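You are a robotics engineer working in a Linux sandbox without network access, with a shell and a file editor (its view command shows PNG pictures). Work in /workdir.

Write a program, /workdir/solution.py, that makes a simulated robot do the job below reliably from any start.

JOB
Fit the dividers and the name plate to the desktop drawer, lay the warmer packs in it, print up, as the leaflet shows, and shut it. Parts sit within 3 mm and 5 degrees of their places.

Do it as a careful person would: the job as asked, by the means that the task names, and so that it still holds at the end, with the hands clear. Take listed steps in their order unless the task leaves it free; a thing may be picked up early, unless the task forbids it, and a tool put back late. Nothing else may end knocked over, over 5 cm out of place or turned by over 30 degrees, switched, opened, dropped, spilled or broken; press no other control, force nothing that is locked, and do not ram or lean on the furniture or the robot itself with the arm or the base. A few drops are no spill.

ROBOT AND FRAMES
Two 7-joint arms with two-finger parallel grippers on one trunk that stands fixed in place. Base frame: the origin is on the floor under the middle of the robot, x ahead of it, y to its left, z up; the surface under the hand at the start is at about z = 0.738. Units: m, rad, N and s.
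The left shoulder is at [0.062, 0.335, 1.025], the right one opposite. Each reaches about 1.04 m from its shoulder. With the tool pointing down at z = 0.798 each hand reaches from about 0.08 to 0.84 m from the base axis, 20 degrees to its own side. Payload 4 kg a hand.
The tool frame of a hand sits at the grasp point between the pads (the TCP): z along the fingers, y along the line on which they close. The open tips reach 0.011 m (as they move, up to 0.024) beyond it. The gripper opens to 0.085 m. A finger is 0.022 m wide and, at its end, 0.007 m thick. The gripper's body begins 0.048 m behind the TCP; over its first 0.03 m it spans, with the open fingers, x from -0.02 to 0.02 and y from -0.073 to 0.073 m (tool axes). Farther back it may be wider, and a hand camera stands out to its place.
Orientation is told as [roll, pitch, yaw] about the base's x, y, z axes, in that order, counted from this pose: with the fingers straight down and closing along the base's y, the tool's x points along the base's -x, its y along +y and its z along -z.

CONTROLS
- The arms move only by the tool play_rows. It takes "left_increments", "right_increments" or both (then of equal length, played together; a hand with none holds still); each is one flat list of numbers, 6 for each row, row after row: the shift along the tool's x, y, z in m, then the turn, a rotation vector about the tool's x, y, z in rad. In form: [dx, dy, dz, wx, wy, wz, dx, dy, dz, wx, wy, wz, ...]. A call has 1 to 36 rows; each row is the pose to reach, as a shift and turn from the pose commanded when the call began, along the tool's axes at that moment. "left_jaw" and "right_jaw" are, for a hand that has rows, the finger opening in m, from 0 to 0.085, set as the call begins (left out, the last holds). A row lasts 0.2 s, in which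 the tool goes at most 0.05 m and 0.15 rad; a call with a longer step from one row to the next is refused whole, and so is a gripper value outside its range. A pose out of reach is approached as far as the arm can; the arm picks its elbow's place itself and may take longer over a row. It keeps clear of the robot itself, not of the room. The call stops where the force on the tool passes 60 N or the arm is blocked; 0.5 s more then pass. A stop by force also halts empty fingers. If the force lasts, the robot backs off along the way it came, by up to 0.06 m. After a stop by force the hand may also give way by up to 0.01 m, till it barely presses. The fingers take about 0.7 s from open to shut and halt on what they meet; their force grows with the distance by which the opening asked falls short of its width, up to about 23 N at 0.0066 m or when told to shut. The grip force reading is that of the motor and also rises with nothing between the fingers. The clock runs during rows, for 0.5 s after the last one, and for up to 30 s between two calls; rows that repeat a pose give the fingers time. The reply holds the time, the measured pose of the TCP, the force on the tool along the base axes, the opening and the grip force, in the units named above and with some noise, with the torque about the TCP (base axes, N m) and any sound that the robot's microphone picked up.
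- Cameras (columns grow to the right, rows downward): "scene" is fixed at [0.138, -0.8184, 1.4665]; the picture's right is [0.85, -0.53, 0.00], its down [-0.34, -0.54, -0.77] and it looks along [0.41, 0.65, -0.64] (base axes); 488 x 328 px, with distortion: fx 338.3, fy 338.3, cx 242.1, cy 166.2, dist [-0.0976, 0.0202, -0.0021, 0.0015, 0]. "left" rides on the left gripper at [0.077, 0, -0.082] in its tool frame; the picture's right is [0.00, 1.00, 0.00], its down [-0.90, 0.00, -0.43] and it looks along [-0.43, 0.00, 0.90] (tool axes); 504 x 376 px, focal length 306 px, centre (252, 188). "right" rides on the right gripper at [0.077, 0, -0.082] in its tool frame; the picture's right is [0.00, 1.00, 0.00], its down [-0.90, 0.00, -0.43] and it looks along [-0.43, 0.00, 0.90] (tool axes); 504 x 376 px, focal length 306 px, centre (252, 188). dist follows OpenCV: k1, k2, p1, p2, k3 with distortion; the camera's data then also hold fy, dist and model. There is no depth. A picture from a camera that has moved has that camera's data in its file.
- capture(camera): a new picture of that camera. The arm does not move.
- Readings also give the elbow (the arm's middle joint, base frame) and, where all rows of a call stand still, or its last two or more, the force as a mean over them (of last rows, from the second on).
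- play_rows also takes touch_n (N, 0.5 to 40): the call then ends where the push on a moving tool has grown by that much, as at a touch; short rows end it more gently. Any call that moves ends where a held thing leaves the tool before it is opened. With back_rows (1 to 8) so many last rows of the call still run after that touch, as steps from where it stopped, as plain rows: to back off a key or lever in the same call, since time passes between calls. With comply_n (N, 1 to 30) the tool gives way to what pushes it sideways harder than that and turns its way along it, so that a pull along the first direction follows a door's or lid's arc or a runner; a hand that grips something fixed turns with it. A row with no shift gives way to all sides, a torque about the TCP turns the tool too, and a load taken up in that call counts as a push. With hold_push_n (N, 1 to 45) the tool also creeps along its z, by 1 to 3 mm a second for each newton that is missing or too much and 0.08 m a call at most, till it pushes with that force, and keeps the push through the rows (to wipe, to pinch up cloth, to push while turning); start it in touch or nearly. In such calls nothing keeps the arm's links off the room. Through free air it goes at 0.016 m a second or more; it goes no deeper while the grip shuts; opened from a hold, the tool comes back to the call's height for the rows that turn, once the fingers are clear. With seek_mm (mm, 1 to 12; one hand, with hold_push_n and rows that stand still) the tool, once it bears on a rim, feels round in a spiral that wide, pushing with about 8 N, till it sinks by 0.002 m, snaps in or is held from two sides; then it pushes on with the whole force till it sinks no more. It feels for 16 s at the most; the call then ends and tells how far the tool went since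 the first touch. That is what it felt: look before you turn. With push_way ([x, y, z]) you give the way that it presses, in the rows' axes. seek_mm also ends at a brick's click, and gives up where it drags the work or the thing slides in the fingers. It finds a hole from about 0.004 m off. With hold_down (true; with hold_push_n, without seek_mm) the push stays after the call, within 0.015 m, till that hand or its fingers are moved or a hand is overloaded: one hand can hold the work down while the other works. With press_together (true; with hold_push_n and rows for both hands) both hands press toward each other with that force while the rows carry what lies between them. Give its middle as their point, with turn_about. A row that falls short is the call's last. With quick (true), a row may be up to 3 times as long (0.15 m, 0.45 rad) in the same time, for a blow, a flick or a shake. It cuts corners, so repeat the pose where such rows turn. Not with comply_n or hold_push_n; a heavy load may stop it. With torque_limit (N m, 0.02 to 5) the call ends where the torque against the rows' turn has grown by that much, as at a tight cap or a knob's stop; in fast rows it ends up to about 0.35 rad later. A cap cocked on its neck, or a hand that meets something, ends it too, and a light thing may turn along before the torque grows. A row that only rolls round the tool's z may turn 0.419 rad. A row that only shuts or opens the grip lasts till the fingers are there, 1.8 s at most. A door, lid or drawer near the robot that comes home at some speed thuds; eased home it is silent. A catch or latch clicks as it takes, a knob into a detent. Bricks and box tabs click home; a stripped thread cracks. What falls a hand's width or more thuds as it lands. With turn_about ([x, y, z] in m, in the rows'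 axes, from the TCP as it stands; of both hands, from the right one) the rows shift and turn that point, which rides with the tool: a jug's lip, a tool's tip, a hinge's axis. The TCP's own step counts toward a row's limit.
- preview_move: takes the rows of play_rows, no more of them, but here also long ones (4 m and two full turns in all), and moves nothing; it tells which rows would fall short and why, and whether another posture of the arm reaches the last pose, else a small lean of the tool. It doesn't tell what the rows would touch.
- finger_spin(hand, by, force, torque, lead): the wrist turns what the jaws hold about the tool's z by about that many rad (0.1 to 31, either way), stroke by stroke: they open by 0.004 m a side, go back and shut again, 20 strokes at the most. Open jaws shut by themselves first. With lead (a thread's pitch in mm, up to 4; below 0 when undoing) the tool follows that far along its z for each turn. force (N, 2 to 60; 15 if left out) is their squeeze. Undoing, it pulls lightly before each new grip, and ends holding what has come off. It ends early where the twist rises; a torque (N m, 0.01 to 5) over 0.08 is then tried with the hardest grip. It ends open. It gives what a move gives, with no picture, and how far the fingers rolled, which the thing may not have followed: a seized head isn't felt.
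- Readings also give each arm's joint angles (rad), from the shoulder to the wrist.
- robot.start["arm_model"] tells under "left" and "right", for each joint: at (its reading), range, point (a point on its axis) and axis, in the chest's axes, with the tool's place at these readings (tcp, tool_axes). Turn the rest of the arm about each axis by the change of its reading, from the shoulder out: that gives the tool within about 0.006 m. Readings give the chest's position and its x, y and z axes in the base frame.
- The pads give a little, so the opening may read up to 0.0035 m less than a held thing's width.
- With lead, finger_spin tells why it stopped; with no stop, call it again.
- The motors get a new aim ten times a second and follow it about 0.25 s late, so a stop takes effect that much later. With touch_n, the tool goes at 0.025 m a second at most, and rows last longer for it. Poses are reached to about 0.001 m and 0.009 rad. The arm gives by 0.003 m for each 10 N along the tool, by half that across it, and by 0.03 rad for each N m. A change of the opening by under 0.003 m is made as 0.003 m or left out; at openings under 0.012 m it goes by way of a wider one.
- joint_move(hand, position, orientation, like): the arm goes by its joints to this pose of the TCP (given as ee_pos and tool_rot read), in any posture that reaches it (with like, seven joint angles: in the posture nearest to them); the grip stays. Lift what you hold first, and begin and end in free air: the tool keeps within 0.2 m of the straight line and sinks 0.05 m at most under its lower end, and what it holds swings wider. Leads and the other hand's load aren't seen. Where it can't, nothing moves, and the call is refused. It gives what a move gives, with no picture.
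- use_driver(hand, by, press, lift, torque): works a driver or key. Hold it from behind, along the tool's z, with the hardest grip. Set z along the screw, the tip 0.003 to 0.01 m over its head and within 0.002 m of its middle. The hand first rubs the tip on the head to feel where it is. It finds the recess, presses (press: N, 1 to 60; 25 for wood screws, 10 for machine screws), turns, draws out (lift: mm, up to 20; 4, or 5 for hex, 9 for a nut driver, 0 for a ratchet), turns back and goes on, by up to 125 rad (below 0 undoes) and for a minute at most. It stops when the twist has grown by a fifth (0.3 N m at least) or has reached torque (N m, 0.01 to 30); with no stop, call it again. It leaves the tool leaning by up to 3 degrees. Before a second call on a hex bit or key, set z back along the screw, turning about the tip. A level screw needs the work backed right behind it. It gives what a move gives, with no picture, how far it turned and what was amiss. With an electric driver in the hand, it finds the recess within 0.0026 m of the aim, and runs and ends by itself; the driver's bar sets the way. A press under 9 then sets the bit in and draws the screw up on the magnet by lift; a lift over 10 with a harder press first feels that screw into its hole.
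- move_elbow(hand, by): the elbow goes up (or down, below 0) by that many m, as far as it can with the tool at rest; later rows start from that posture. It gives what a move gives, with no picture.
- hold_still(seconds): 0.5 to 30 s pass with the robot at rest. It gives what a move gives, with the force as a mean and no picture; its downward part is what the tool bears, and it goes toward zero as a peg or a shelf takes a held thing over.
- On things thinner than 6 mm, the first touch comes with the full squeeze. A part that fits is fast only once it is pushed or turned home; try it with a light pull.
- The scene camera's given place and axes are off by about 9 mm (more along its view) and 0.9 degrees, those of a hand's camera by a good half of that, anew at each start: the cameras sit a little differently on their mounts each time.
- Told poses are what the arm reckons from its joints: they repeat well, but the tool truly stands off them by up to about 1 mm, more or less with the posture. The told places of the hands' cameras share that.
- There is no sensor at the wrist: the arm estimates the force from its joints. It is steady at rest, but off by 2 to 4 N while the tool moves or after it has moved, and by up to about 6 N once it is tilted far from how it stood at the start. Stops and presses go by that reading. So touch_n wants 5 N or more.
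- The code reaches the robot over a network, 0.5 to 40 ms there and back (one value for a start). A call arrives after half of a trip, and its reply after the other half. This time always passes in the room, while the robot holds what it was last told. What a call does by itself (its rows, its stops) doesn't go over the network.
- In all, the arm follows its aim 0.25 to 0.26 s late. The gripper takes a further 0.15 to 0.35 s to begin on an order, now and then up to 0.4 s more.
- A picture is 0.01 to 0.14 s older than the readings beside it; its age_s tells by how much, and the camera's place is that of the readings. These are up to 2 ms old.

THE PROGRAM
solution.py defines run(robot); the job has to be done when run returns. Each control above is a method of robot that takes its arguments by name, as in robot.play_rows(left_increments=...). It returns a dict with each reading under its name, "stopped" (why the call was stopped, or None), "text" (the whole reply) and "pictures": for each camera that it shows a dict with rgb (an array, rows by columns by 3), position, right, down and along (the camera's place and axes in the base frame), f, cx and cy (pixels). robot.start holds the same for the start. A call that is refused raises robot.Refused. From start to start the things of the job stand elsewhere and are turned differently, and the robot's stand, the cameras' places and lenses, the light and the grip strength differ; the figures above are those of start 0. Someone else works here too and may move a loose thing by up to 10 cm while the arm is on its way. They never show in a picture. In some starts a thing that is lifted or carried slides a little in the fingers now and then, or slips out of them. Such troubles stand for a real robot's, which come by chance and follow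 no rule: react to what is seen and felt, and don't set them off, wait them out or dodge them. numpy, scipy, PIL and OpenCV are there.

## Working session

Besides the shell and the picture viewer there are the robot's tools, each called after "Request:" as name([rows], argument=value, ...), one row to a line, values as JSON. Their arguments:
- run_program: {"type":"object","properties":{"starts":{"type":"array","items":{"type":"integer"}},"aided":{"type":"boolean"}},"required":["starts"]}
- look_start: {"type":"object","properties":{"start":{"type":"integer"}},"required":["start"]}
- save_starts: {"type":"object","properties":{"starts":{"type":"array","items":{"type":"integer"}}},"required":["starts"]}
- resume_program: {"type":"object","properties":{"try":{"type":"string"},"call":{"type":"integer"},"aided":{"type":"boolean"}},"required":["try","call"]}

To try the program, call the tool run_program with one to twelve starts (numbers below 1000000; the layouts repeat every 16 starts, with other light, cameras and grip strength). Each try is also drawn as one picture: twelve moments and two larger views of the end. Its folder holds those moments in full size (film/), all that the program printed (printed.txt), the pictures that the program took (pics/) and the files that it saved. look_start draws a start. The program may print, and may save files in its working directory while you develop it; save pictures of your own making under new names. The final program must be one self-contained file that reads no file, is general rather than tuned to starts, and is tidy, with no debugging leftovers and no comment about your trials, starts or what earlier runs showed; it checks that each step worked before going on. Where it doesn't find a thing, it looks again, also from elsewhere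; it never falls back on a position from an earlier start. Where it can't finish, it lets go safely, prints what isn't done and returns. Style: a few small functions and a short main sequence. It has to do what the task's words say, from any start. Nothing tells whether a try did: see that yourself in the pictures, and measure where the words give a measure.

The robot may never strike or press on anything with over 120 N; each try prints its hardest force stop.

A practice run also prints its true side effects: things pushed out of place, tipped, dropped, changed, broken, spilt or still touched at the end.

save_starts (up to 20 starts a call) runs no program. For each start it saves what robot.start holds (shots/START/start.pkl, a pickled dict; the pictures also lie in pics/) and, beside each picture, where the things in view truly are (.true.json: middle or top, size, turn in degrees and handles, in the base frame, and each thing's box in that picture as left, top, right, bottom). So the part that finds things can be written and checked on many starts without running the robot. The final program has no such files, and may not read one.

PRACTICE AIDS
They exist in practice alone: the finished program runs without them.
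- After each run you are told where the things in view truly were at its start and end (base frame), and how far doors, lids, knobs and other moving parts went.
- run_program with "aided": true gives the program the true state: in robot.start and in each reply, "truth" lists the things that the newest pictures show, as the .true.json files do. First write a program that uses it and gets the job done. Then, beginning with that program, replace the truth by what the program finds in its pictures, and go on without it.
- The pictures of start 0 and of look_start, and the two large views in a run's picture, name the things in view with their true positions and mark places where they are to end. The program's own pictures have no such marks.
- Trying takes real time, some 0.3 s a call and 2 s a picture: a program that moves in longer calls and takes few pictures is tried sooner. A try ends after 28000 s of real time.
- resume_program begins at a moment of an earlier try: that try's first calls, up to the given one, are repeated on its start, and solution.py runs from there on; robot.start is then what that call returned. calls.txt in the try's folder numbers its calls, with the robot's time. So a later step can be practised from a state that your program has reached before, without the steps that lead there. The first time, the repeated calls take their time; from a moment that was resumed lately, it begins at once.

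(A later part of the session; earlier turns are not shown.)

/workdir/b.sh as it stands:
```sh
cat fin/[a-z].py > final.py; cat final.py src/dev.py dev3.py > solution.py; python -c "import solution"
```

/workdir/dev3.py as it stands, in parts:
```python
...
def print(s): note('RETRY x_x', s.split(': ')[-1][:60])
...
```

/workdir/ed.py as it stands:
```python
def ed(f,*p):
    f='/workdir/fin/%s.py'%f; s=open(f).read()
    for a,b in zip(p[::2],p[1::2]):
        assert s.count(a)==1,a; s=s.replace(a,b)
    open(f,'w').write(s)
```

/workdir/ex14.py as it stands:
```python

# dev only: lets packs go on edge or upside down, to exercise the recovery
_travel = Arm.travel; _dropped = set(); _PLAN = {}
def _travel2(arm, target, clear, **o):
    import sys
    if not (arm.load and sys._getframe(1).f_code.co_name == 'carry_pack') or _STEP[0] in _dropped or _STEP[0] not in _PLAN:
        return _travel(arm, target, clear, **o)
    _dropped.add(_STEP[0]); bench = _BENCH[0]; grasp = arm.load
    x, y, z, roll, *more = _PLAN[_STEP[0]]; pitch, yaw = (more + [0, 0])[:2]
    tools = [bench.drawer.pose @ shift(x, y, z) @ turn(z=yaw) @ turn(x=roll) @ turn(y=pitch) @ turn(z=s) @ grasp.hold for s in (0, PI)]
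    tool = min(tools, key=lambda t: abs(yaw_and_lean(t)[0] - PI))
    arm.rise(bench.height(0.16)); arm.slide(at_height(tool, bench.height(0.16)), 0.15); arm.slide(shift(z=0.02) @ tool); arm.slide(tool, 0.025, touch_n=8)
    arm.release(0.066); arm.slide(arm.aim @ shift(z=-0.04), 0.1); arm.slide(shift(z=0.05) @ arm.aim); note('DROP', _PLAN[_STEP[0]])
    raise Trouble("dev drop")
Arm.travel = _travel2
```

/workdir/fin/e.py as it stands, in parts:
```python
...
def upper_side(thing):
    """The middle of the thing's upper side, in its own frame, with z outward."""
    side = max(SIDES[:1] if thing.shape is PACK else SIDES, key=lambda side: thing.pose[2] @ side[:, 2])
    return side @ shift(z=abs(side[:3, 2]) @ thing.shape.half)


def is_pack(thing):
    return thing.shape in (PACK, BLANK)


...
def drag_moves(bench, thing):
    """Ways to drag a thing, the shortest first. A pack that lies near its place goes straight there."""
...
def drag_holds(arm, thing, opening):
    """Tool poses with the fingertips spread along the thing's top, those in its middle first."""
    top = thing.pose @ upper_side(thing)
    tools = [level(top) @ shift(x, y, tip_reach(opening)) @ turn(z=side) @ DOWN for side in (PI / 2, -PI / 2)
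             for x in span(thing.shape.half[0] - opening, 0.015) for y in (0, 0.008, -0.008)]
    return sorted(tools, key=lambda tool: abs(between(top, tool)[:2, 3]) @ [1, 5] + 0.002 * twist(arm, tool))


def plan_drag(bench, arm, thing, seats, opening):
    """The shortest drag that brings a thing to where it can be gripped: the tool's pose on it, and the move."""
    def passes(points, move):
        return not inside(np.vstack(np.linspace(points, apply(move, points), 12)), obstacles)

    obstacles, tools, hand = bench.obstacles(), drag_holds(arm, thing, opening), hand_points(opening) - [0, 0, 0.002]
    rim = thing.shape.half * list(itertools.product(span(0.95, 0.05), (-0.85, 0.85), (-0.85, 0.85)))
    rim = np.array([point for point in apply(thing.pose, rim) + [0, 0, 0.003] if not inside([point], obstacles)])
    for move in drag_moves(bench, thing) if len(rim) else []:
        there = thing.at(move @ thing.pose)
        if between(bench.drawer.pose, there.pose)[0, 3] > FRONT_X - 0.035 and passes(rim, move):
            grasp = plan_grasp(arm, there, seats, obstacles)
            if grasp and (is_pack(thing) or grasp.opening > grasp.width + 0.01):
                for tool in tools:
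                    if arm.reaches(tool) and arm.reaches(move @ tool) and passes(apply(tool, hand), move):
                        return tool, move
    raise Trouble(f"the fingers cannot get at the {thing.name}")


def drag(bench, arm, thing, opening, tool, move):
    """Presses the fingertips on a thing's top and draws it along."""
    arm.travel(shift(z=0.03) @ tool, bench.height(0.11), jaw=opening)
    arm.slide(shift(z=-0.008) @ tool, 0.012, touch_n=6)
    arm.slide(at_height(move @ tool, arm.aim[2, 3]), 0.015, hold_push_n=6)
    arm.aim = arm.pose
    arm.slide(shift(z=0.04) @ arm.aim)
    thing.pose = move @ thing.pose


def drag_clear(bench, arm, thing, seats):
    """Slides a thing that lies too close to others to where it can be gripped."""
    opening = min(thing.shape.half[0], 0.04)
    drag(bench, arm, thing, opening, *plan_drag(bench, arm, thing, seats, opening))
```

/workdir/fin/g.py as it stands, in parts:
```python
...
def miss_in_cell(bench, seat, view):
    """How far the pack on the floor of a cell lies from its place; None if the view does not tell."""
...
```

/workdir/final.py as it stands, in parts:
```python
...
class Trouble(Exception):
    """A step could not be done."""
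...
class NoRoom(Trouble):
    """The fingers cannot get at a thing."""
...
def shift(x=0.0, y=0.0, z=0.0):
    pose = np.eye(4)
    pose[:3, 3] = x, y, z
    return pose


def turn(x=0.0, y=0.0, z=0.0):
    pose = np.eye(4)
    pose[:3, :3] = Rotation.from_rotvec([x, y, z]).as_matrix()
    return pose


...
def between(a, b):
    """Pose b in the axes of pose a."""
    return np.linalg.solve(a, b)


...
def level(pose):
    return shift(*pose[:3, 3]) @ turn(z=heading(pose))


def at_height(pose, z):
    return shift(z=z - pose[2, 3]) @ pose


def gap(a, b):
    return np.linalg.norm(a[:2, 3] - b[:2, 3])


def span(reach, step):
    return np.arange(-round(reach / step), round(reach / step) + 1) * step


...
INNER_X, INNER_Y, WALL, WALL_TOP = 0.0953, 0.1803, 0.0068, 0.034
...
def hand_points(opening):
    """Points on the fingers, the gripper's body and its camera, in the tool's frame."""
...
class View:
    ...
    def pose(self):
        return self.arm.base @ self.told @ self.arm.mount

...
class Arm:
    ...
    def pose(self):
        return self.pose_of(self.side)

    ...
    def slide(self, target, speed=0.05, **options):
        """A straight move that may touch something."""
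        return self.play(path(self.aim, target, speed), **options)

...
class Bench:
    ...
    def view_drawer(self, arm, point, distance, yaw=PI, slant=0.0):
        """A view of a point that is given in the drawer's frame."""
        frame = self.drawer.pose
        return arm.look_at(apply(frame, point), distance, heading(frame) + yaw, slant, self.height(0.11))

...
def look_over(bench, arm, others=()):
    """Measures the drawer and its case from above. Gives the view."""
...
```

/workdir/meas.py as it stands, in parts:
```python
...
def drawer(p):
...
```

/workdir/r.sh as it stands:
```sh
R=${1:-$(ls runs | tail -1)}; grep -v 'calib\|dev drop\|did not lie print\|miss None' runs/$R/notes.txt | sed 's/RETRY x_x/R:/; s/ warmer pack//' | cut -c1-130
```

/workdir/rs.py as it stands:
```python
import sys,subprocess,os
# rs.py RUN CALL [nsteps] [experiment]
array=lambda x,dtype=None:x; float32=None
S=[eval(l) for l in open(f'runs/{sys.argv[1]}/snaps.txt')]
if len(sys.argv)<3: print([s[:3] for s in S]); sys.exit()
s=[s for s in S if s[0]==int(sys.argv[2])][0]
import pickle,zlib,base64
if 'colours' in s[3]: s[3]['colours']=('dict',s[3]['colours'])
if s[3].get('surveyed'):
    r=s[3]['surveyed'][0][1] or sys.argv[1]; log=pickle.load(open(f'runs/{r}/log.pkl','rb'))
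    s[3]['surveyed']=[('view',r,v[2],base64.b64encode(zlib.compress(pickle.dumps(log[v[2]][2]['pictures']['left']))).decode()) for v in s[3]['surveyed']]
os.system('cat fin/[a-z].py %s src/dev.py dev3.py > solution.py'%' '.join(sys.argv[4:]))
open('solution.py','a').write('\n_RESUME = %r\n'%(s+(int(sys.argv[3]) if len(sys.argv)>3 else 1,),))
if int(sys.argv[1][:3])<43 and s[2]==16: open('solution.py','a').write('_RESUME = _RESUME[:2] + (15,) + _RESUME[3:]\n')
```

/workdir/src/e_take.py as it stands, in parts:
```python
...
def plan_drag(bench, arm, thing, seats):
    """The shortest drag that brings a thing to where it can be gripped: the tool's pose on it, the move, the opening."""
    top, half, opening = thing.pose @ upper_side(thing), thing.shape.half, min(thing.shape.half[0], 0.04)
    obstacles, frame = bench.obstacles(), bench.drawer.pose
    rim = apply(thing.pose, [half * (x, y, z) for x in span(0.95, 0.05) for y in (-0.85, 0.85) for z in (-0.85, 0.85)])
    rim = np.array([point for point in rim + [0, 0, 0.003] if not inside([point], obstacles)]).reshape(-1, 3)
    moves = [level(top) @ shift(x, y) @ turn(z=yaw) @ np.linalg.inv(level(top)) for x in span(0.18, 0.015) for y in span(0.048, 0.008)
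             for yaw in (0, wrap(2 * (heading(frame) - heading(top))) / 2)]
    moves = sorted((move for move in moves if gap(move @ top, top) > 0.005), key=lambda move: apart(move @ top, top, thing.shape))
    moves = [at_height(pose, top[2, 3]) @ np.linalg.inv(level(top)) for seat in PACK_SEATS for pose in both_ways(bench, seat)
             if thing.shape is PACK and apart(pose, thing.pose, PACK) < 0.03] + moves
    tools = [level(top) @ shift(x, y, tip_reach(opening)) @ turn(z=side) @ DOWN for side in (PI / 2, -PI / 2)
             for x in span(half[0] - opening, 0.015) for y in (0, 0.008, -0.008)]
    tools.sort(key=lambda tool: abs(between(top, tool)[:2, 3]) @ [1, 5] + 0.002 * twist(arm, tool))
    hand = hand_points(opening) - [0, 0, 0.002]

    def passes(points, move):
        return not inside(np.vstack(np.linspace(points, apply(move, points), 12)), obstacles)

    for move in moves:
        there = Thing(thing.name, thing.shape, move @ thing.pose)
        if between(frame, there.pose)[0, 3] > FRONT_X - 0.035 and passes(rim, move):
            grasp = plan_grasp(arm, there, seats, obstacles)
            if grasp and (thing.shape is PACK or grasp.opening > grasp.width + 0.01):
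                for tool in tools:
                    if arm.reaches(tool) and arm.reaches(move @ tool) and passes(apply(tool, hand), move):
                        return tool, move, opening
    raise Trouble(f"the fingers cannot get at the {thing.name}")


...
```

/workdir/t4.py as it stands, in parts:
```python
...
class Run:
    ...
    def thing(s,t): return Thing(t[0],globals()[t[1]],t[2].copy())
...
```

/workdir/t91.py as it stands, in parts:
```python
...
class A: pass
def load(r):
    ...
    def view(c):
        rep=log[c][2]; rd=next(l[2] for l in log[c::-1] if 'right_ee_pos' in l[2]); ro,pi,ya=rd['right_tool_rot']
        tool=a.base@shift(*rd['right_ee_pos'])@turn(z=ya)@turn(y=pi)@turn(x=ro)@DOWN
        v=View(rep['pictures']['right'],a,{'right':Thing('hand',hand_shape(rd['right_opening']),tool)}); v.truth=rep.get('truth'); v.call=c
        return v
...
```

Request:
resume_program(try="068_start67", call=918)

```text
start 67: the program ran to its end; ended at 1844 s after 113 calls; force stops 1, the hardest at 68 N; side effects: none; picture: runs/069_start67/film.png
truly, at the start (base frame, m): long divider middle [0.566, 0.344, 0.766], turned -5.0 degrees; short divider middle [0.49, 0.387, 0.766], turned -5.0 degrees; short divider middle [0.493, 0.421, 0.766], turned -5.0 degrees; short divider middle [0.497, 0.456, 0.766], turned -5.0 degrees; name plate middle [0.645, 0.427, 0.768], turned -95.0 degrees; foot warmer pack middle [0.447, -0.261, 0.76], turned -82.0 degrees; foot warmer pack middle [0.546, -0.341, 0.76], turned -83.0 degrees; foot warmer pack middle [0.638, -0.333, 0.76], turned 98.0 degrees; foot warmer pack middle [0.722, -0.238, 0.76], turned -81.0 degrees; hand warmer pack middle [0.443, -0.336, 0.76], turned -83.0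 degrees; hand warmer pack middle [0.539, -0.253, 0.76], turned 93.0 degrees; hand warmer pack middle [0.63, -0.246, 0.76], turned -88.0 degrees; hand warmer pack middle [0.73, -0.326, 0.76], turned -87.0 degrees; warmer tray middle [0.588, -0.293, 0.749], turned -85.0 degrees; desktop drawer middle [0.498, 0.042, 0.772], slid to 0.1802 (shut 0.0, open 0.2); desktop drawer unit middle [0.719, 0.056, 0.78], turned -86.0 degrees
truly, at the end (base frame, m): long divider middle [0.713, 0.056, 0.777], turned -86.0 degrees; short divider middle [0.708, 0.145, 0.777], turned 4.0 degrees; short divider middle [0.713, 0.056, 0.777], turned 4.0 degrees; short divider middle [0.719, -0.034, 0.777], turned 4.0 degrees; name plate middle [0.605, -0.071, 0.788], turned 93.0 degrees; foot warmer pack middle [0.456, -0.269, 0.76], turned -85.0 degrees; foot warmer pack middle [0.718, -0.264, 0.76], turned 163.0 degrees; foot warmer pack middle [0.76, 0.105, 0.771], turned 93.0 degrees; hand warmer pack middle [0.455, -0.339, 0.76], turned -84.0 degrees; hand warmer pack middle [0.548, -0.338, 0.76], turned 95.0 degrees; hand warmer pack middle [0.674, -0.082, 0.771], turned -87.0 degrees; hand warmer pack middle [0.747, -0.341, 0.76], turned -86.0 degrees; divider tray middle [0.572, 0.404, 0.753], turned -95.0 degrees; warmer tray middle [0.601, -0.301, 0.749], turned -86.0 degrees
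truly, parts that move: desktop drawer slides from 0 (shut) to 200 (open) mm: 180.2 at the start, -0 to 199.9 on the way, 0 at the end
```

```bash
cd /workdir && sh r.sh
```

```text
13 studied (22.4 -308 -0.648) tilt 0
21 took 0.056 (0.0561) 0.07 lean 0
35 miss 0.0005427
54 took 0.003 (0.0027) 0.017 lean 0
76 miss 0.000593
76 miss 0.001328
76 miss 0.0005123
```

```bash
cd /workdir && python - <<'E'
from ed import ed
ed('g', '''def lay_pack(bench, name):''', '''def lies_in_place(bench, seat, view, leeway):
    """Checks a cell in the view or, if that does not tell, from closer by."""
    miss = miss_in_cell(bench, seat, view)
    if miss is None:
        miss = miss_in_cell(bench, seat, bench.view_drawer(view.arm, seat.pose[:3, 3], 0.25, slant=0.3))
    return miss is not None and miss < leeway


def lay_pack(bench, name):''',
'''    miss = miss_in_cell(bench, seat, look_over(bench, arm, [pack]))
    if miss is None:
        miss = miss_in_cell(bench, seat, bench.view_drawer(arm, seat.pose[:3, 3], 0.25, slant=0.3))
    if miss is None or miss > 0.0024:
''', '''    if not lies_in_place(bench, seat, look_over(bench, arm, [pack]), 0.0024):
''',
'''(miss_in_cell(bench, seat, view) or 0) > 0.0026:''', '''not lies_in_place(bench, seat, view, 0.0026):''')
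E
cat > cfg.py <<'E'
_PLAN={7:(0.12,-0.24,0.03,-0.1),8:(0.045,0.0,0.08,0.3),9:(0.07,-0.235,0.04,-0.1),10:(0.13,-0.245,0.03,-0.2),11:(0.1,-0.205,0.1,0.2),12:(0.0,-0.2,0.085,0.2),13:(0.12,-0.255,0.025,-0.2),14:(0.16,-0.215,0.09,0.3)}
E
sh b.sh; python rs.py 040_start67 180 12 ex14.py cfg.py; python -c "import solution"
```

```text
(no output)
```

Request:
resume_program(try="040_start67", call=180)

```text
start 67: the program ran to its end; ended at 915 s after 153 calls; force stops 0; side effects: none; picture: runs/070_start67/film.png
truly, at the start (base frame, m): long divider middle [0.566, 0.344, 0.766], turned -5.0 degrees; short divider middle [0.49, 0.387, 0.766], turned -5.0 degrees; short divider middle [0.493, 0.421, 0.766], turned -5.0 degrees; short divider middle [0.497, 0.456, 0.766], turned -5.0 degrees; name plate middle [0.645, 0.427, 0.768], turned -95.0 degrees; foot warmer pack middle [0.447, -0.261, 0.76], turned -82.0 degrees; foot warmer pack middle [0.546, -0.341, 0.76], turned -83.0 degrees; foot warmer pack middle [0.638, -0.333, 0.76], turned 98.0 degrees; foot warmer pack middle [0.722, -0.238, 0.76], turned -81.0 degrees; hand warmer pack middle [0.443, -0.336, 0.76], turned -83.0 degrees; hand warmer pack middle [0.539, -0.253, 0.76], turned 93.0 degrees; hand warmer pack middle [0.63, -0.246, 0.76], turned -88.0 degrees; hand warmer pack middle [0.73, -0.326, 0.76], turned -87.0 degrees; warmer tray middle [0.588, -0.293, 0.749], turned -85.0 degrees; desktop drawer middle [0.498, 0.042, 0.772], slid to 0.1802 (shut 0.0, open 0.2); desktop drawer unit middle [0.719, 0.056, 0.78], turned -86.0 degrees
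truly, at the end (base frame, m): long divider middle [0.514, 0.044, 0.777], turned -86.0 degrees; short divider middle [0.508, 0.133, 0.777], turned 3.0 degrees; short divider middle [0.514, 0.043, 0.777], turned 4.0 degrees; short divider middle [0.519, -0.046, 0.777], turned 3.0 degrees; name plate middle [0.645, 0.427, 0.768], turned -95.0 degrees; foot warmer pack middle [0.447, -0.261, 0.76], turned -82.0 degrees; foot warmer pack middle [0.546, -0.341, 0.76], turned -83.0 degrees; foot warmer pack middle [0.638, -0.333, 0.76], turned 98.0 degrees; foot warmer pack middle [0.636, -0.181, 0.76], turned -86.0 degrees; hand warmer pack middle [0.443, -0.336, 0.76], turned -83.0 degrees; hand warmer pack middle [0.539, -0.253, 0.76], turned 93.0 degrees; hand warmer pack middle [0.63, -0.251, 0.76], turned -88.0 degrees; hand warmer pack middle [0.73, -0.326, 0.76], turned -87.0 degrees; divider tray middle [0.572, 0.404, 0.753], turned -95.0 degrees; warmer tray middle [0.588, -0.293, 0.749], turned -85.0 degrees
truly, parts that move: desktop drawer slides from 0 (shut) to 200 (open) mm: 180.2 at the start, 180.2 to 200 on the way, 200 at the end
```

```bash
cd /workdir && sh r.sh
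```

```text
11 took 0.056 (0.0561) 0.07 lean 3
19 DROP (0.12, -0.24, 0.03, -0.1)
32 studied (108 -232 -0.325) tilt 14
32 R: the fingers cannot get at the foot.
44 studied (108 -232 -0.74) tilt 14
44 R: the fingers cannot get at the foot.
56 studied (108 -232 -0.462) tilt 14
56 R: the fingers cannot get at the foot.
68 studied (109 -232 -0.436) tilt 14
68 R: the fingers cannot get at the foot.
80 studied (108 -232 -0.154) tilt 14
80 R: the fingers cannot get at the foot.
92 studied (109 -232 -0.544) tilt 14
92 R: the fingers cannot get at the foot.
104 studied (108 -232 -0.206) tilt 14
104 R: the fingers cannot get at the foot.
116 studied (108 -232 -0.21) tilt 14
116 R: the fingers cannot get at the foot.
128 studied (108 -232 -0.53) tilt 14
128 R: the fingers cannot get at the foot.
140 studied (108 -232 -0.557) tilt 14
140 R: the fingers cannot get at the foot.
152 studied (108 -232 -0.676) tilt 14
152 R: the fingers cannot get at the foot.
154 R: lay a foot, lay a foot warmer pack, lay a foot w
```

```bash
cd /workdir && python lg.py 070_start67 p 24,27,29,31; python rs.py 070_start67 | cut -c1-200
```

```text
[(0, 'step', 7), (18, 'let_go', 7), (21, 'step', 7), (31, 'let_go', 7), (33, 'step', 7), (43, 'let_go', 7), (45, 'step', 7), (55, 'let_go', 7), (57, 'step', 7), (67, 'let_go', 7), (69, 'step', 7), (79
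```

View /workdir/my/d1.png

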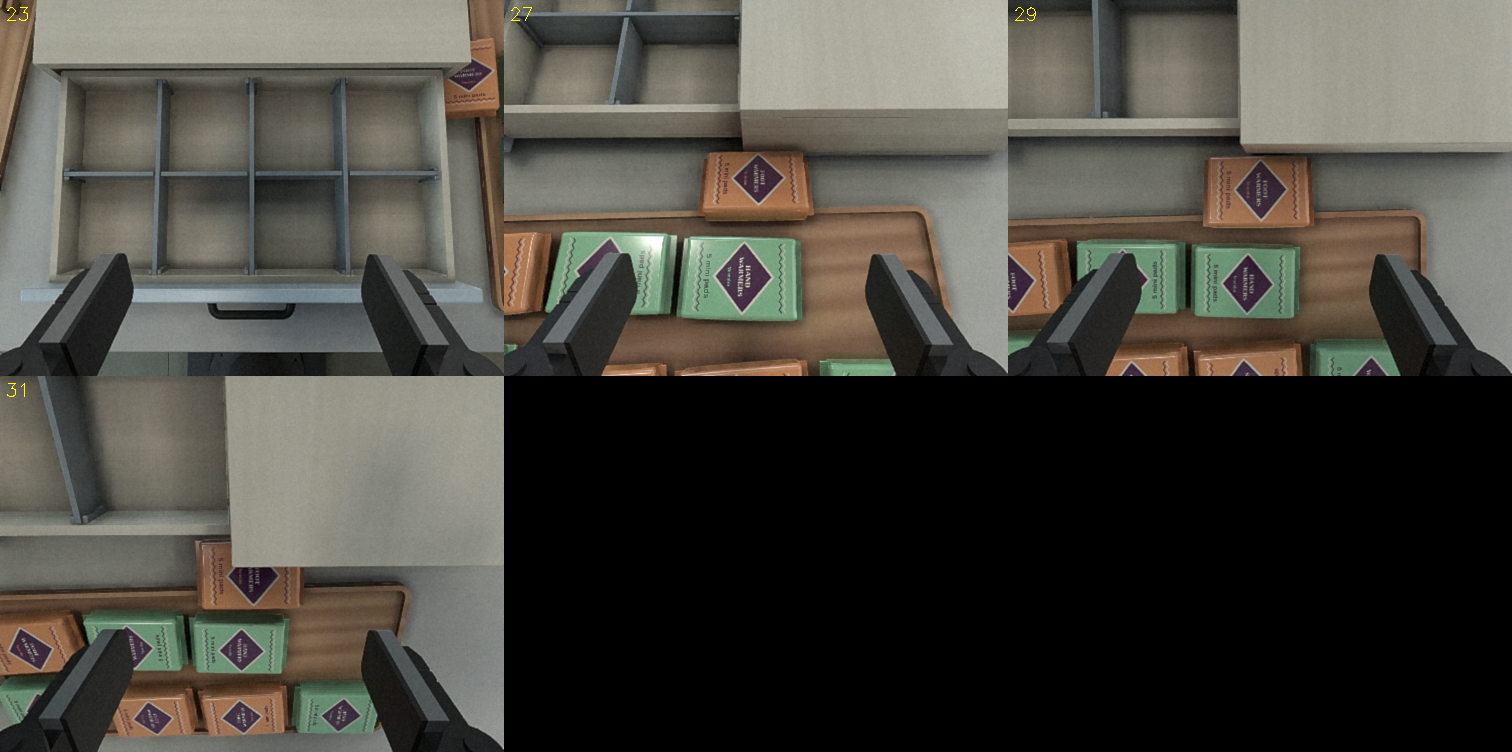

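```bash
cd /workdir && python - <<'E'
from ed import ed
ed('e', '''def plan_drag(bench, arm, thing, seats, opening):
''', '''def plan_drag(bench, arm, thing, seats, opening, obstacles):
''',
'''    obstacles, tools, hand = bench.obstacles(), drag_holds(arm, thing, opening), hand_points(opening) - [0, 0, 0.002]
''', '''    tools, hand = drag_holds(arm, thing, opening), hand_points(opening) - [0, 0, 0.002]
''',
'''                        return tool, move
    raise Trouble(''', '''                        return tool, move
    raise NoRoom(''',
'''def drag(bench, arm, thing, opening, tool, move):
    """Presses the fingertips on a thing's top and draws it along."""
''', '''def drag(bench, arm, thing, opening, tool, *moves):
    """Presses the fingertips on a thing's top and draws it along. Each move counts from where it lies at first."""
''',
'''    arm.slide(at_height(move @ tool, arm.aim[2, 3]), 0.015, hold_push_n=6)
    arm.aim = arm.pose
    arm.slide(shift(z=0.04) @ arm.aim)
    thing.pose = move @ thing.pose
''', '''    for move in moves:
        arm.slide(at_height(move @ tool, arm.aim[2, 3]), 0.015, hold_push_n=6)
        arm.aim = arm.pose
    arm.slide(shift(z=0.04) @ arm.aim)
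    thing.pose = moves[-1] @ thing.pose
''',
'''    """Slides a thing that lies too close to others to where it can be gripped."""
    opening = min(thing.shape.half[0], 0.04)
    drag(bench, arm, thing, opening, *plan_drag(bench, arm, thing, seats, opening))
''', '''    """Slides a thing that lies too close to others to where it can be gripped.

    If loose packs hem it in, it goes by a detour that nudges the nearest of them aside.
    """
    opening, obstacles = min(thing.shape.half[0], 0.04), bench.obstacles()
    try:
        plan = plan_drag(bench, arm, thing, seats, opening, obstacles)
    except NoRoom:
        tool, move = plan_drag(bench, arm, thing, seats, opening, [o for o in obstacles if o not in bench.packs])
        there = level(move @ thing.pose)
        nearest = min(bench.packs, key=lambda pack: gap(pack.pose, there))
        aside = 0.016 * there[:3, 1] * np.sign(between(there, nearest.pose)[1, 3])
        plan = tool, shift(*aside) @ move, move
    drag(bench, arm, thing, opening, *plan)
''')
E
sed -i 's/7:(0.12,-0.24,0.03,-0.1),//' cfg.py
sh b.sh; python rs.py 070_start67 21 12 ex14.py cfg.py; python -c "import solution"
```

```text
(no output)
```

Request:
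resume_program(try="070_start67", call=201)

```text
start 67: the program ran to its end; ended at 933 s after 282 calls; force stops 0; side effects: none; picture: runs/071_start67/film.png
truly, at the start (base frame, m): long divider middle [0.566, 0.344, 0.766], turned -5.0 degrees; short divider middle [0.49, 0.387, 0.766], turned -5.0 degrees; short divider middle [0.493, 0.421, 0.766], turned -5.0 degrees; short divider middle [0.497, 0.456, 0.766], turned -5.0 degrees; name plate middle [0.645, 0.427, 0.768], turned -95.0 degrees; foot warmer pack middle [0.447, -0.261, 0.76], turned -82.0 degrees; foot warmer pack middle [0.546, -0.341, 0.76], turned -83.0 degrees; foot warmer pack middle [0.638, -0.333, 0.76], turned 98.0 degrees; foot warmer pack middle [0.722, -0.238, 0.76], turned -81.0 degrees; hand warmer pack middle [0.443, -0.336, 0.76], turned -83.0 degrees; hand warmer pack middle [0.539, -0.253, 0.76], turned 93.0 degrees; hand warmer pack middle [0.63, -0.246, 0.76], turned -88.0 degrees; hand warmer pack middle [0.73, -0.326, 0.76], turned -87.0 degrees; warmer tray middle [0.588, -0.293, 0.749], turned -85.0 degrees; desktop drawer middle [0.498, 0.042, 0.772], slid to 0.1802 (shut 0.0, open 0.2); desktop drawer unit middle [0.719, 0.056, 0.78], turned -86.0 degrees
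truly, at the end (base frame, m): long divider middle [0.514, 0.044, 0.777], turned -86.0 degrees; short divider middle [0.508, 0.133, 0.777], turned 3.0 degrees; short divider middle [0.514, 0.043, 0.777], turned 4.0 degrees; short divider middle [0.519, -0.046, 0.777], turned 3.0 degrees; name plate middle [0.645, 0.427, 0.768], turned -95.0 degrees; foot warmer pack middle [0.447, -0.262, 0.76], turned -82.0 degrees; foot warmer pack middle [0.546, -0.342, 0.76], turned -83.0 degrees; foot warmer pack middle [0.638, -0.334, 0.76], turned 98.0 degrees; foot warmer pack middle [0.633, -0.192, 0.762], turned -85.0 degrees; hand warmer pack middle [0.443, -0.336, 0.76], turned -83.0 degrees; hand warmer pack middle [0.539, -0.254, 0.76], turned 93.0 degrees; hand warmer pack middle [0.631, -0.265, 0.76], turned -86.0 degrees; hand warmer pack middle [0.73, -0.326, 0.76], turned -87.0 degrees; divider tray middle [0.572, 0.404, 0.753], turned -95.0 degrees; warmer tray middle [0.588, -0.294, 0.749], turned -85.0 degrees
truly, parts that move: desktop drawer slides from 0 (shut) to 200 (open) mm: 180.2 at the start, 180.2 to 200 on the way, 200 at the end
```

```bash
cd /workdir && sh r.sh
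```

```text
11 studied (108 -232 -1.07) tilt 14
17 drag foot (108 -248 -1.07)
23 R: a foot does not lie in its place.
35 studied (108 -241 1.19) tilt 19
40 drag foot (108 -249 1.19)
46 R: a foot does not lie in its place.
58 studied (108 -241 1.06) tilt 19
63 drag foot (108 -249 1.06)
69 R: a foot does not lie in its place.
81 studied (107 -239 0.84) tilt 18
86 drag foot (108 -247 0.84)
92 R: a foot does not lie in its place.
104 studied (106 -241 1.5) tilt 19
109 drag foot (106 -249 1.5)
115 R: a foot does not lie in its place.
127 studied (107 -241 1.1) tilt 19
132 drag foot (107 -249 1.1)
139 R: a foot does not lie in its place.
153 studied (107 -241 0.983) tilt 19
158 drag foot (107 -249 0.983)
164 R: a foot does not lie in its place.
176 studied (106 -241 1.27) tilt 19
181 drag foot (107 -249 1.27)
187 R: a foot does not lie in its place.
199 studied (106 -241 1.27) tilt 19
204 drag foot (106 -249 1.27)
210 R: a foot does not lie in its place.
222 studied (107 -241 1.1) tilt 18
227 drag foot (107 -249 1.1)
234 R: a foot does not lie in its place.
246 studied (107 -241 1.07) tilt 19
251 drag foot (107 -249 1.07)
258 R: a foot does not lie in its place.
270 studied (106 -241 1.13) tilt 19
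275 drag foot (106 -249 1.13)
281 R: a foot does not lie in its place.
283 R: lay a foot, lay a foot warmer pack, lay a foot w
```

```bash
cd /workdir && cat > pp.py <<'E'
import pickle,sys
log=pickle.load(open(f'runs/{sys.argv[1]}/log.pkl','rb'))
for a in sys.argv[2:]:
    a,b=map(int,a.split('-'))
    for i in range(a,b+1):
        r=log[i][2]
        if log[i][0]!='capture': print(i,r.get('time'),r.get('right_ee_pos'),r.get('right_tool_rot'),r.get('right_opening'),r.get('right_ft_force'),str(r.get('stopped'))[:20])
E
python pp.py 071_start67 12-16 36-39 59-62; python lg.py 071_start67 p 8,30,32,34,53,55
```

```text
12 404.4 [0.636, -0.1788, 0.8215] [0.002, 0.0, -1.497] 0.0403 [1.8, 1.4, 0.5] None
13 408.0 [0.6363, -0.1783, 0.7951] [0.002, 0.0, -1.497] 0.0403 [2.2, 0.6, 2.2] stopped in row 15 (r
14 411.1 [0.6383, -0.2092, 0.797] [-0.002, 0.002, -1.506] 0.0403 [2.1, 3.7, 5.6] None
15 413.0 [0.6381, -0.1977, 0.7968] [0.0, -0.006, -1.51] 0.0403 [1.8, -2.5, 7.7] None
16 414.9 [0.6373, -0.196, 0.8339] [-0.004, -0.002, -1.506] 0.0403 [0.7, 1.1, 0.4] None
36 452.5 [0.635, -0.1788, 0.8231] [0.0, -0.003, -1.487] 0.0399 [1.9, 0.9, 0.8] None
37 456.4 [0.6356, -0.1784, 0.7948] [0.0, -0.003, -1.487] 0.0399 [0.4, 1.0, 0.5] stopped in row 17 (r
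38 457.9 [0.6374, -0.1878, 0.7967] [0.002, 0.003, -1.489] 0.0399 [1.2, 0.6, 7.3] None
39 459.8 [0.6364, -0.1878, 0.8322] [0.0, 0.005, -1.487] 0.0399 [2.1, 1.3, -1.3] None
59 497.2 [0.6353, -0.1786, 0.8233] [0.0, 0.002, -1.491] 0.0403 [3.8, 1.5, -0.3] None
60 500.9 [0.6356, -0.1782, 0.7946] [0.0, 0.002, -1.491] 0.0403 [2.3, 0.7, 1.5] stopped in row 16 (r
61 502.4 [0.636, -0.1857, 0.7967] [0.002, 0.0, -1.484] 0.0407 [2.1, 2.0, 7.1] None
62 504.4 [0.6362, -0.1869, 0.8325] [0.002, -0.002, -1.485] 0.0403 [2.6, 0.7, 0.2] None
```

View /workdir/my/d1.png

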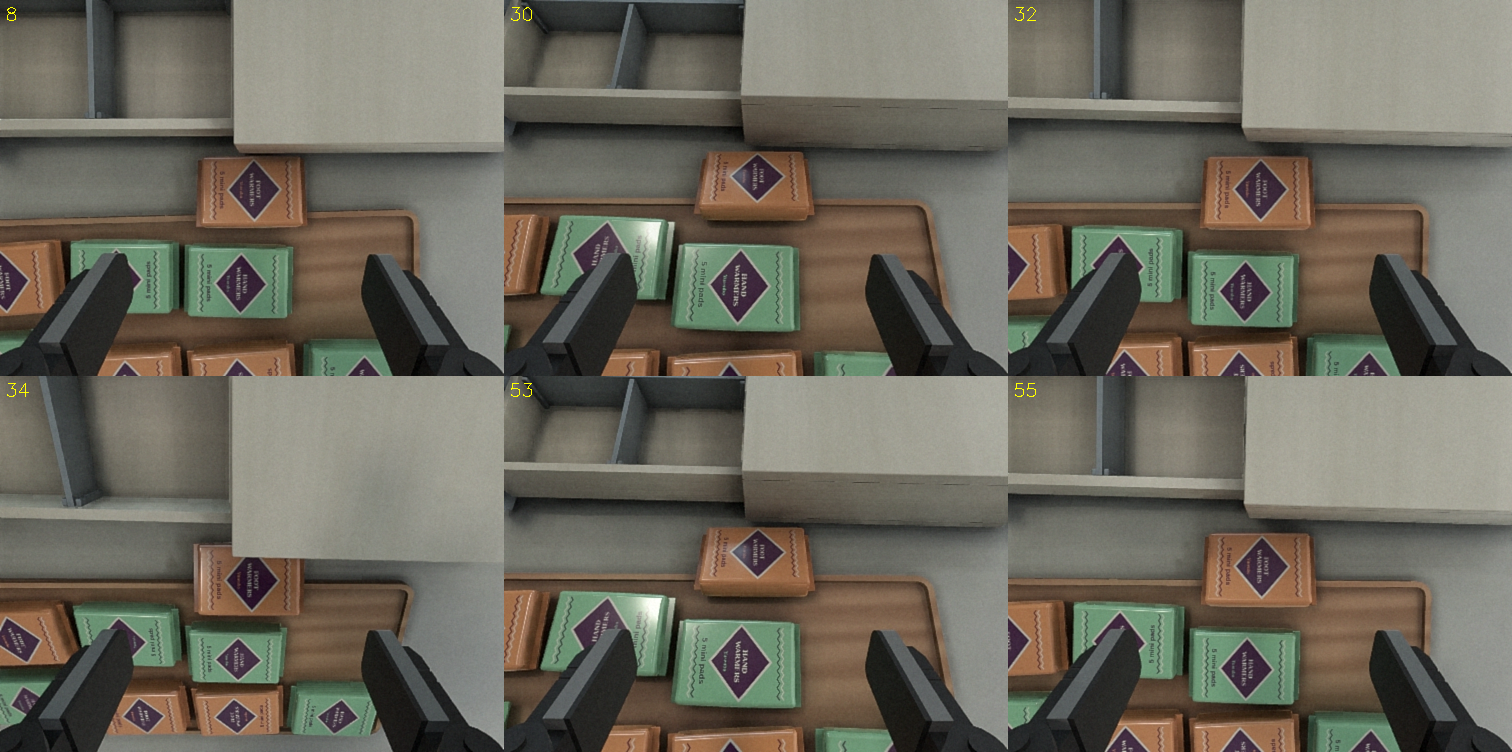

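```bash
cd /workdir && python - <<'E'
from ed import ed
ed('e', '''    """Ways to drag a thing, the shortest first. A pack that lies near its place goes straight there."""
    top = level(thing.pose @ upper_side(thing))
''', '''    """Ways to drag a thing, the shortest first.

    A pack that lies near its place goes straight there. One that leans would slide back from a short way uphill.
    """
    top = level(thing.pose @ upper_side(thing))
    uphill = np.sign(thing.pose[2, 1]) * (is_pack(thing) and abs(thing.pose[2, 1]) > 0.15)
''',
'''    ends = [top @ shift(x, y) @ turn(z=yaw) for x in span(0.18, 0.015) for y in span(0.048, 0.008) if x or y
            for yaw in (0, square)]
''', '''    ends = [top @ shift(x, y) @ turn(z=yaw) for x in span(0.18, 0.015) for y in span(0.048, 0.008)
            if (x or y) and not 0 < y * uphill < 0.02 for yaw in (0, square)]
''')
E
sh b.sh; python rs.py 070_start67 21 12 ex14.py cfg.py; python -c "import solution"
```

```text
(no output)
```

Request:
resume_program(try="070_start67", call=201)

```text
start 67: the program ran to its end; ended at 2215 s after 967 calls; force stops 0; side effects: none; picture: runs/072_start67/film.png
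truly, at the start (base frame, m): long divider middle [0.566, 0.344, 0.766], turned -5.0 degrees; short divider middle [0.49, 0.387, 0.766], turned -5.0 degrees; short divider middle [0.493, 0.421, 0.766], turned -5.0 degrees; short divider middle [0.497, 0.456, 0.766], turned -5.0 degrees; name plate middle [0.645, 0.427, 0.768], turned -95.0 degrees; foot warmer pack middle [0.447, -0.261, 0.76], turned -82.0 degrees; foot warmer pack middle [0.546, -0.341, 0.76], turned -83.0 degrees; foot warmer pack middle [0.638, -0.333, 0.76], turned 98.0 degrees; foot warmer pack middle [0.722, -0.238, 0.76], turned -81.0 degrees; hand warmer pack middle [0.443, -0.336, 0.76], turned -83.0 degrees; hand warmer pack middle [0.539, -0.253, 0.76], turned 93.0 degrees; hand warmer pack middle [0.63, -0.246, 0.76], turned -88.0 degrees; hand warmer pack middle [0.73, -0.326, 0.76], turned -87.0 degrees; warmer tray middle [0.588, -0.293, 0.749], turned -85.0 degrees; desktop drawer middle [0.498, 0.042, 0.772], slid to 0.1802 (shut 0.0, open 0.2); desktop drawer unit middle [0.719, 0.056, 0.78], turned -86.0 degrees
truly, at the end (base frame, m): long divider middle [0.713, 0.056, 0.777], turned -86.0 degrees; short divider middle [0.708, 0.146, 0.777], turned 3.0 degrees; short divider middle [0.713, 0.056, 0.777], turned 4.0 degrees; short divider middle [0.719, -0.033, 0.777], turned 4.0 degrees; name plate middle [0.605, -0.071, 0.788], turned 94.0 degrees; foot warmer pack middle [0.771, -0.076, 0.771], turned -87.0 degrees; foot warmer pack middle [0.759, 0.105, 0.771], turned -87.0 degrees; foot warmer pack middle [0.764, 0.014, 0.771], turned 94.0 degrees; hand warmer pack middle [0.674, -0.082, 0.771], turned -86.0 degrees; hand warmer pack middle [0.668, 0.009, 0.771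], turned 93.0 degrees; hand warmer pack middle [0.663, 0.099, 0.771], turned 93.0 degrees; divider tray middle [0.572, 0.404, 0.753], turned -95.0 degrees; warmer tray middle [0.589, -0.294, 0.749], turned -85.0 degrees
truly, parts that move: desktop drawer slides from 0 (shut) to 200 (open) mm: 180.2 at the start, -0 to 200 on the way, 0 at the end
```

```bash
cd /workdir && sh r.sh
```

```text
11 studied (108 -232 -0.738) tilt 14
17 drag foot (108 -256 -0.738)
24 R: a foot does not lie in its place.
37 studied (108 -257 3.24) tilt 9
46 took 0.056 (0.0525) 0.059 lean 9
47 R: it slipped out of the fingers.
62 studied (107 -257 3.76) tilt 9
67 drag foot (92.5 -257 3.76)
73 R: a foot does not lie in its place.
85 studied (92.7 -261 3.14) tilt 8
90 drag foot (92.6 -253 3.14)
96 R: a foot does not lie in its place.
108 studied (93.1 -257 3.22) tilt 9
113 drag foot (108 -257 3.22)
119 R: a foot does not lie in its place.
131 studied (107 -260 2.74) tilt 8
136 drag foot (107 -252 2.74)
142 R: a foot does not lie in its place.
155 studied (107 -257 3.5) tilt 9
160 drag foot (122 -257 3.5)
166 R: a foot does not lie in its place.
178 studied (121 -261 2.85) tilt 8
183 drag foot (120 -253 2.85)
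190 R: a foot does not lie in its place.
204 studied (120 -257 3.55) tilt 9
209 drag foot (135 -257 3.55)
216 R: a foot does not lie in its place.
228 studied (135 -261 2.93) tilt 8
236 took 0.056 (0.0561) 0.07 lean 11
250 miss 0.002215
260 took 0.056 (0.0561) 0.07 lean 0
268 DROP (0.045, 0.0, 0.08, 0.3)
279 blank foot 0.8711 (46 39.5 27.1) tilt 88 []
284 toppled
301 blank foot 0.8668 (47.3 57.2 10.2) tilt 0 []
306 drag foot (48.5 45 10.2)
323 blank foot 0.8512 (46.9 46.5 10.7) tilt 0 []
331 took 0.0544 (0.0561) 0.0574 lean 34
338 turned lean 77 camera -0.9757 (-0.553 1.67 -1.44 0.953 0.178 1.2 -1.48)
355 blank foot 0.8805 (-85 -301 -0.119) tilt 0 []
361 studied (149 -148 65.4) tilt 0
368 took 0.056 (0.0561) 0.07 lean 0
381 miss 0.001024
396 drag foot (102 -392 0.0403)
403 R: a foot does not lie in its place.
415 studied (101 -392 -0.743) tilt 0
423 took 0.056 (0.0561) 0.064 lean 0
431 DROP (0.07, -0.235, 0.04, -0.1)
443 studied (73.8 -231 -0.534) tilt 14
448 drag foot (104 -255 -0.534)
454 R: a foot does not lie in its place.
466 studied (103 -252 3.53) tilt 0
474 took 0.056 (0.0561) 0.059 lean 34
488 miss 0.0003888
498 took 0.056 (0.0561) 0.064 lean 0
506 DROP (0.13, -0.245, 0.03, -0.2)
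519 studied (130 -242 1.38) tilt 20
524 drag foot (115 -242 1.38)
530 R: a foot does not lie in its place.
542 studied (115 -241 0.996) tilt 19
548 drag foot (221 -278 0.996)
554 R: a foot does not lie in its place.
566 studied (202 -273 1.9) tilt 5
574 took 0.056 (0.0561) 0.07 lean 5
588 miss 0.0008951
598 took 0.056 (0.0561) 0.07 lean 0
606 DROP (0.1, -0.205, 0.1, 0.2)
617 blank hand 0.9607 (89.7 -266 2.64) tilt 0 []
625 took 0.0544 (0.0567) 0.0684 lean 52
632 turned lean 60 camera -0.8674 (-0.197 1.1 -0.204 1.05 -0.885 1.33 -1.05)
644 studied (160 -146 65.5) tilt 1
651 took 0.056 (0.0561) 0.07 lean 0
664 miss 0.0008958
674 took 0.056 (0.0561) 0.07 lean 0
682 DROP (0.0, -0.2, 0.085, 0.2)
693 blank hand 0.7939 (-13.1 -236 0.126) tilt 18 []
698 drag hand (-12.7 -260 0.126)
713 blank hand 0.9522 (-12.4 -257 3.2) tilt 0 []
721 took 0.0544 (0.0561) 0.0624 lean 30
728 turned lean 77 camera 0.9757 (-0.476 1.46 -0.908 0.949 -0.419 1.25 1.98)
743 studied (151 -145 65.5) tilt 1
750 took 0.056 (0.0561) 0.07 lean 0
763 miss 0.0006891
773 took 0.056 (0.0561) 0.07 lean 0
781 DROP (0.12, -0.255, 0.025, -0.2)
793 studied (121 -266 2.83) tilt 6
801 took 0.056 (0.0561) 0.07 lean 6
815 miss 0.0006211
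825 took 0.056 (0.0561) 0.07 lean 0
833 DROP (0.16, -0.215, 0.09, 0.3)
844 blank hand 0.8889 (143 -283 1.91) tilt 0 []
852 took 0.0544 (0.0565) 0.0684 lean 52
859 turned lean 60 camera -0.8674 (-0.29 1.14 -0.442 1.04 -0.682 1.24 -1.14)
871 studied (161 -147 65.8) tilt 0
878 took 0.056 (0.0561) 0.07 lean 0
891 miss 0.0002278
909 took 0.003 (0.0027) 0.017 lean 0
929 miss 0.002107
929 miss 0.0009261
929 miss 0.0003756
929 miss 0.0009521
929 miss 0.0007568
929 miss 0.0005882
929 miss 0.0006462
929 miss 0.0002242
```

```bash
cd /workdir && python - <<'E'
from ed import ed
ed('e', '''    for move in drag_moves(bench, thing) if len(rim) else []:
''', '''    in_cell = is_pack(thing) and abs(between(bench.drawer.pose, thing.pose)[1, 3]) < INNER_Y
    for move in drag_moves(bench, thing) if len(rim) else []:
''', '(is_pack(thing) or grasp.opening', '(in_cell or grasp.opening')
E
cat y.sh; cat ex13.py; cat > cfg.py <<'E'
_PLAN={}
E
sh b.sh; python rs.py 070_start67 21 1; python -c "import solution"
```

```text
echo "$1" > cfg.py; cat fin/[a-z].py > final.py; cat final.py ex12.py cfg.py src/dev.py dev3.py > solution.py; python -c "import solution"

# dev only: tumbles packs and photographs them
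_SEED = 0
_SPOTS = [(0.045, -0.045), (-0.045, 0.045), (-0.045, -0.135), (0.2, -0.235), (0.16, -0.37), (0.05, -0.215), (0.0, -0.36), (-0.06, -0.215)]
_N = [0]
def lay_pack(bench, name):
    arm = bench.right; i = _N[0] % 8; _N[0] += 1
    rng = np.random.default_rng(100 * _SEED + i)
    seats = both_ways(bench, PACK_SEATS[3])
    view = bench.view_drawer(arm, (0.07, -0.33, 0), 0.42)
    seen = stray_packs(bench, view)
    if not i: globals()['_HOME'] = sorted((p.pose for p in seen), key=lambda p: -p[0, 3] - 1.5 * p[1, 3])
    pack = min(seen, key=lambda p: gap(p.pose, _HOME[min(i, len(_HOME) - 1)])); bench.packs = [p for p in seen if p is not pack]
    try: grasp = take(bench, arm, pack, seats, locate_pack)
    except Trouble: return let_go(bench)
    arm.slide(shift(z=0.025) @ arm.aim)
    x, y = _SPOTS[i]
    roll = _ROLLS[i]
    pose = bench.drawer.pose @ shift(x, y + rng.normal(0, 0.01), 0.115 if y > -0.3 else 0.08) @ turn(z=rng.normal(0, 0.15)) @ turn(x=roll) @ turn(z=heading(between(bench.drawer.pose, grasp.seat)))
    arm.rise(bench.height(0.15)); arm.slide(shift(z=0.03) @ pose @ grasp.hold, 0.15); arm.slide(shift(z=-0.015) @ pose @ grasp.hold, 0.025, touch_n=8)
    arm.release(0.07); arm.slide(arm.aim @ shift(z=-0.05)); arm.slide(shift(z=0.04) @ arm.aim)
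    pack.pose = level(pack.pose)
    v = bench.view_drawer(arm, (x, y, 0), 0.42)
    vs = [v] + bench.look_round(arm, pack, 0.3) + bench.look_round(arm, pack.at(pack.pose @ turn(z=PI / 2)), 0.3)
    note('CASE', pack.name[:4], [v.call for v in vs], pack.pose)
```

Request:
resume_program(try="070_start67", call=201)

```text
start 67: the program ran to its end; ended at 730 s after 159 calls; force stops 0; side effects: none; picture: runs/073_start67/film.png
truly, at the start (base frame, m): long divider middle [0.566, 0.344, 0.766], turned -5.0 degrees; short divider middle [0.49, 0.387, 0.766], turned -5.0 degrees; short divider middle [0.493, 0.421, 0.766], turned -5.0 degrees; short divider middle [0.497, 0.456, 0.766], turned -5.0 degrees; name plate middle [0.645, 0.427, 0.768], turned -95.0 degrees; foot warmer pack middle [0.447, -0.261, 0.76], turned -82.0 degrees; foot warmer pack middle [0.546, -0.341, 0.76], turned -83.0 degrees; foot warmer pack middle [0.638, -0.333, 0.76], turned 98.0 degrees; foot warmer pack middle [0.722, -0.238, 0.76], turned -81.0 degrees; hand warmer pack middle [0.443, -0.336, 0.76], turned -83.0 degrees; hand warmer pack middle [0.539, -0.253, 0.76], turned 93.0 degrees; hand warmer pack middle [0.63, -0.246, 0.76], turned -88.0 degrees; hand warmer pack middle [0.73, -0.326, 0.76], turned -87.0 degrees; warmer tray middle [0.588, -0.293, 0.749], turned -85.0 degrees; desktop drawer middle [0.498, 0.042, 0.772], slid to 0.1802 (shut 0.0, open 0.2); desktop drawer unit middle [0.719, 0.056, 0.78], turned -86.0 degrees
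truly, at the end (base frame, m): long divider middle [0.514, 0.044, 0.777], turned -86.0 degrees; short divider middle [0.508, 0.133, 0.777], turned 3.0 degrees; short divider middle [0.514, 0.043, 0.777], turned 4.0 degrees; short divider middle [0.519, -0.046, 0.777], turned 3.0 degrees; name plate middle [0.645, 0.427, 0.768], turned -95.0 degrees; foot warmer pack middle [0.447, -0.261, 0.76], turned -82.0 degrees; foot warmer pack middle [0.546, -0.341, 0.76], turned -83.0 degrees; foot warmer pack middle [0.638, -0.334, 0.76], turned 98.0 degrees; foot warmer pack middle [0.555, 0.182, 0.771], turned -87.0 degrees; hand warmer pack middle [0.444, -0.336, 0.76], turned -83.0 degrees; hand warmer pack middle [0.539, -0.254, 0.76], turned 93.0 degrees; hand warmer pack middle [0.636, -0.271, 0.76], turned -87.0 degrees; hand warmer pack middle [0.73, -0.326, 0.76], turned -87.0 degrees; desktop drawer middle [0.478, 0.041, 0.772], slid to 0.2 (shut 0.0, open 0.2); divider tray middle [0.572, 0.404, 0.753], turned -95.0 degrees; desktop drawer unit middle [0.719, 0.056, 0.78], turned -86.0 degrees
truly, parts that move: desktop drawer slides from 0 (shut) to 200 (open) mm: 180.2 at the start, 180.2 to 200 on the way, 200 at the end
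```

```bash
cd /workdir && sh r.sh
```

```text
11 studied (108 -232 -0.779) tilt 14
17 drag foot (123 -256 -0.779)
23 R: a foot does not lie in its place.
35 studied (124 -257 2.77) tilt 8
43 took 0.056 (0.0556) 0.059 lean 19
46 R: it slipped out of the fingers.
61 blank foot 0.9141 (9.11 -386 -0.637) tilt 0 []
67 studied (126 -239 0.54) tilt 18
72 drag foot (96 -264 0.54)
78 R: a foot does not lie in its place.
90 studied (95.8 -262 2.93) tilt 8
95 drag foot (95.9 -246 2.93)
101 R: a foot does not lie in its place.
113 studied (96 -242 1.38) tilt 19
119 drag foot (232 -278 1.38)
126 R: a foot does not lie in its place.
138 studied (203 -273 1.97) tilt 5
146 took 0.056 (0.0561) 0.07 lean 5
160 miss 0.001408
```

```bash
cd /workdir && python - <<'E'
from ed import ed
ed('e', 'abs(thing.pose[2, 1]) > 0.15)', 'abs(thing.pose[2, 1]) > 0.1)')
E
cat ex12.py; echo "_TILT=0.1; _ONLY={7,8,9,10,11,12,13,14}; _RISE=0; _FRAC=(0.1,0.8); _SEED=11" > cfg.py; sh b.sh; python rs.py 040_start74 163 8 ex12.py cfg.py; python -c "import solution"
```

```text
# dev only: opens the fingers once per step while carrying, to exercise the recovery
_travel = Arm.travel; _dropped = set(); _SEED = 0; _ONLY = range(99); _LAST = 99; _RISE = 0.4; _TILT = 0; _FRAC = (0.2, 0.95)
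def _travel2(arm, target, clear, **o):
    import sys
    if not (arm.load and sys._getframe(1).f_code.co_name in ('seat_part', 'carry_pack')) or _STEP[0] in _dropped or _STEP[0] not in _ONLY:
        return _travel(arm, target, clear, **o)
    _dropped.add(_STEP[0]); rng = np.random.default_rng(int(abs(target[0, 3]) * 1e3) + round(1000 * _SEED) + 77 * _STEP[0])
    tilt = rng.normal(0, _TILT), rng.normal(0, 0.6 * _TILT)
    if rng.random() < _RISE:
        z = arm.aim[2, 3] + rng.uniform(0.2, 1) * (clear - arm.aim[2, 3]); arm.slide(at_height(arm.aim, z) @ turn(*np.multiply(tilt, 0.6))); note('DROP rise', z - arm.load.pick[2, 3])
        arm.release(arm.read("opening") + 0.006)
    else:
        arm.rise(clear); rows = path(arm.aim, at_height(target, clear), o['speed']); k = max(3, int(rng.uniform(*_FRAC) * len(rows)))
        rows = [r @ turn(*np.multiply(tilt, min(1, (i + 1) / 10))) for i, r in enumerate(rows)]
        arm.play(rows[:k - 2]); note('DROP travel', k / len(rows))
        with contextlib.suppress(Trouble): arm.play(rows[k - 2:k + 2], arm.read("opening") + 0.008)
        arm.forget_load()
    raise Trouble("dev drop")
Arm.travel = _travel2
```

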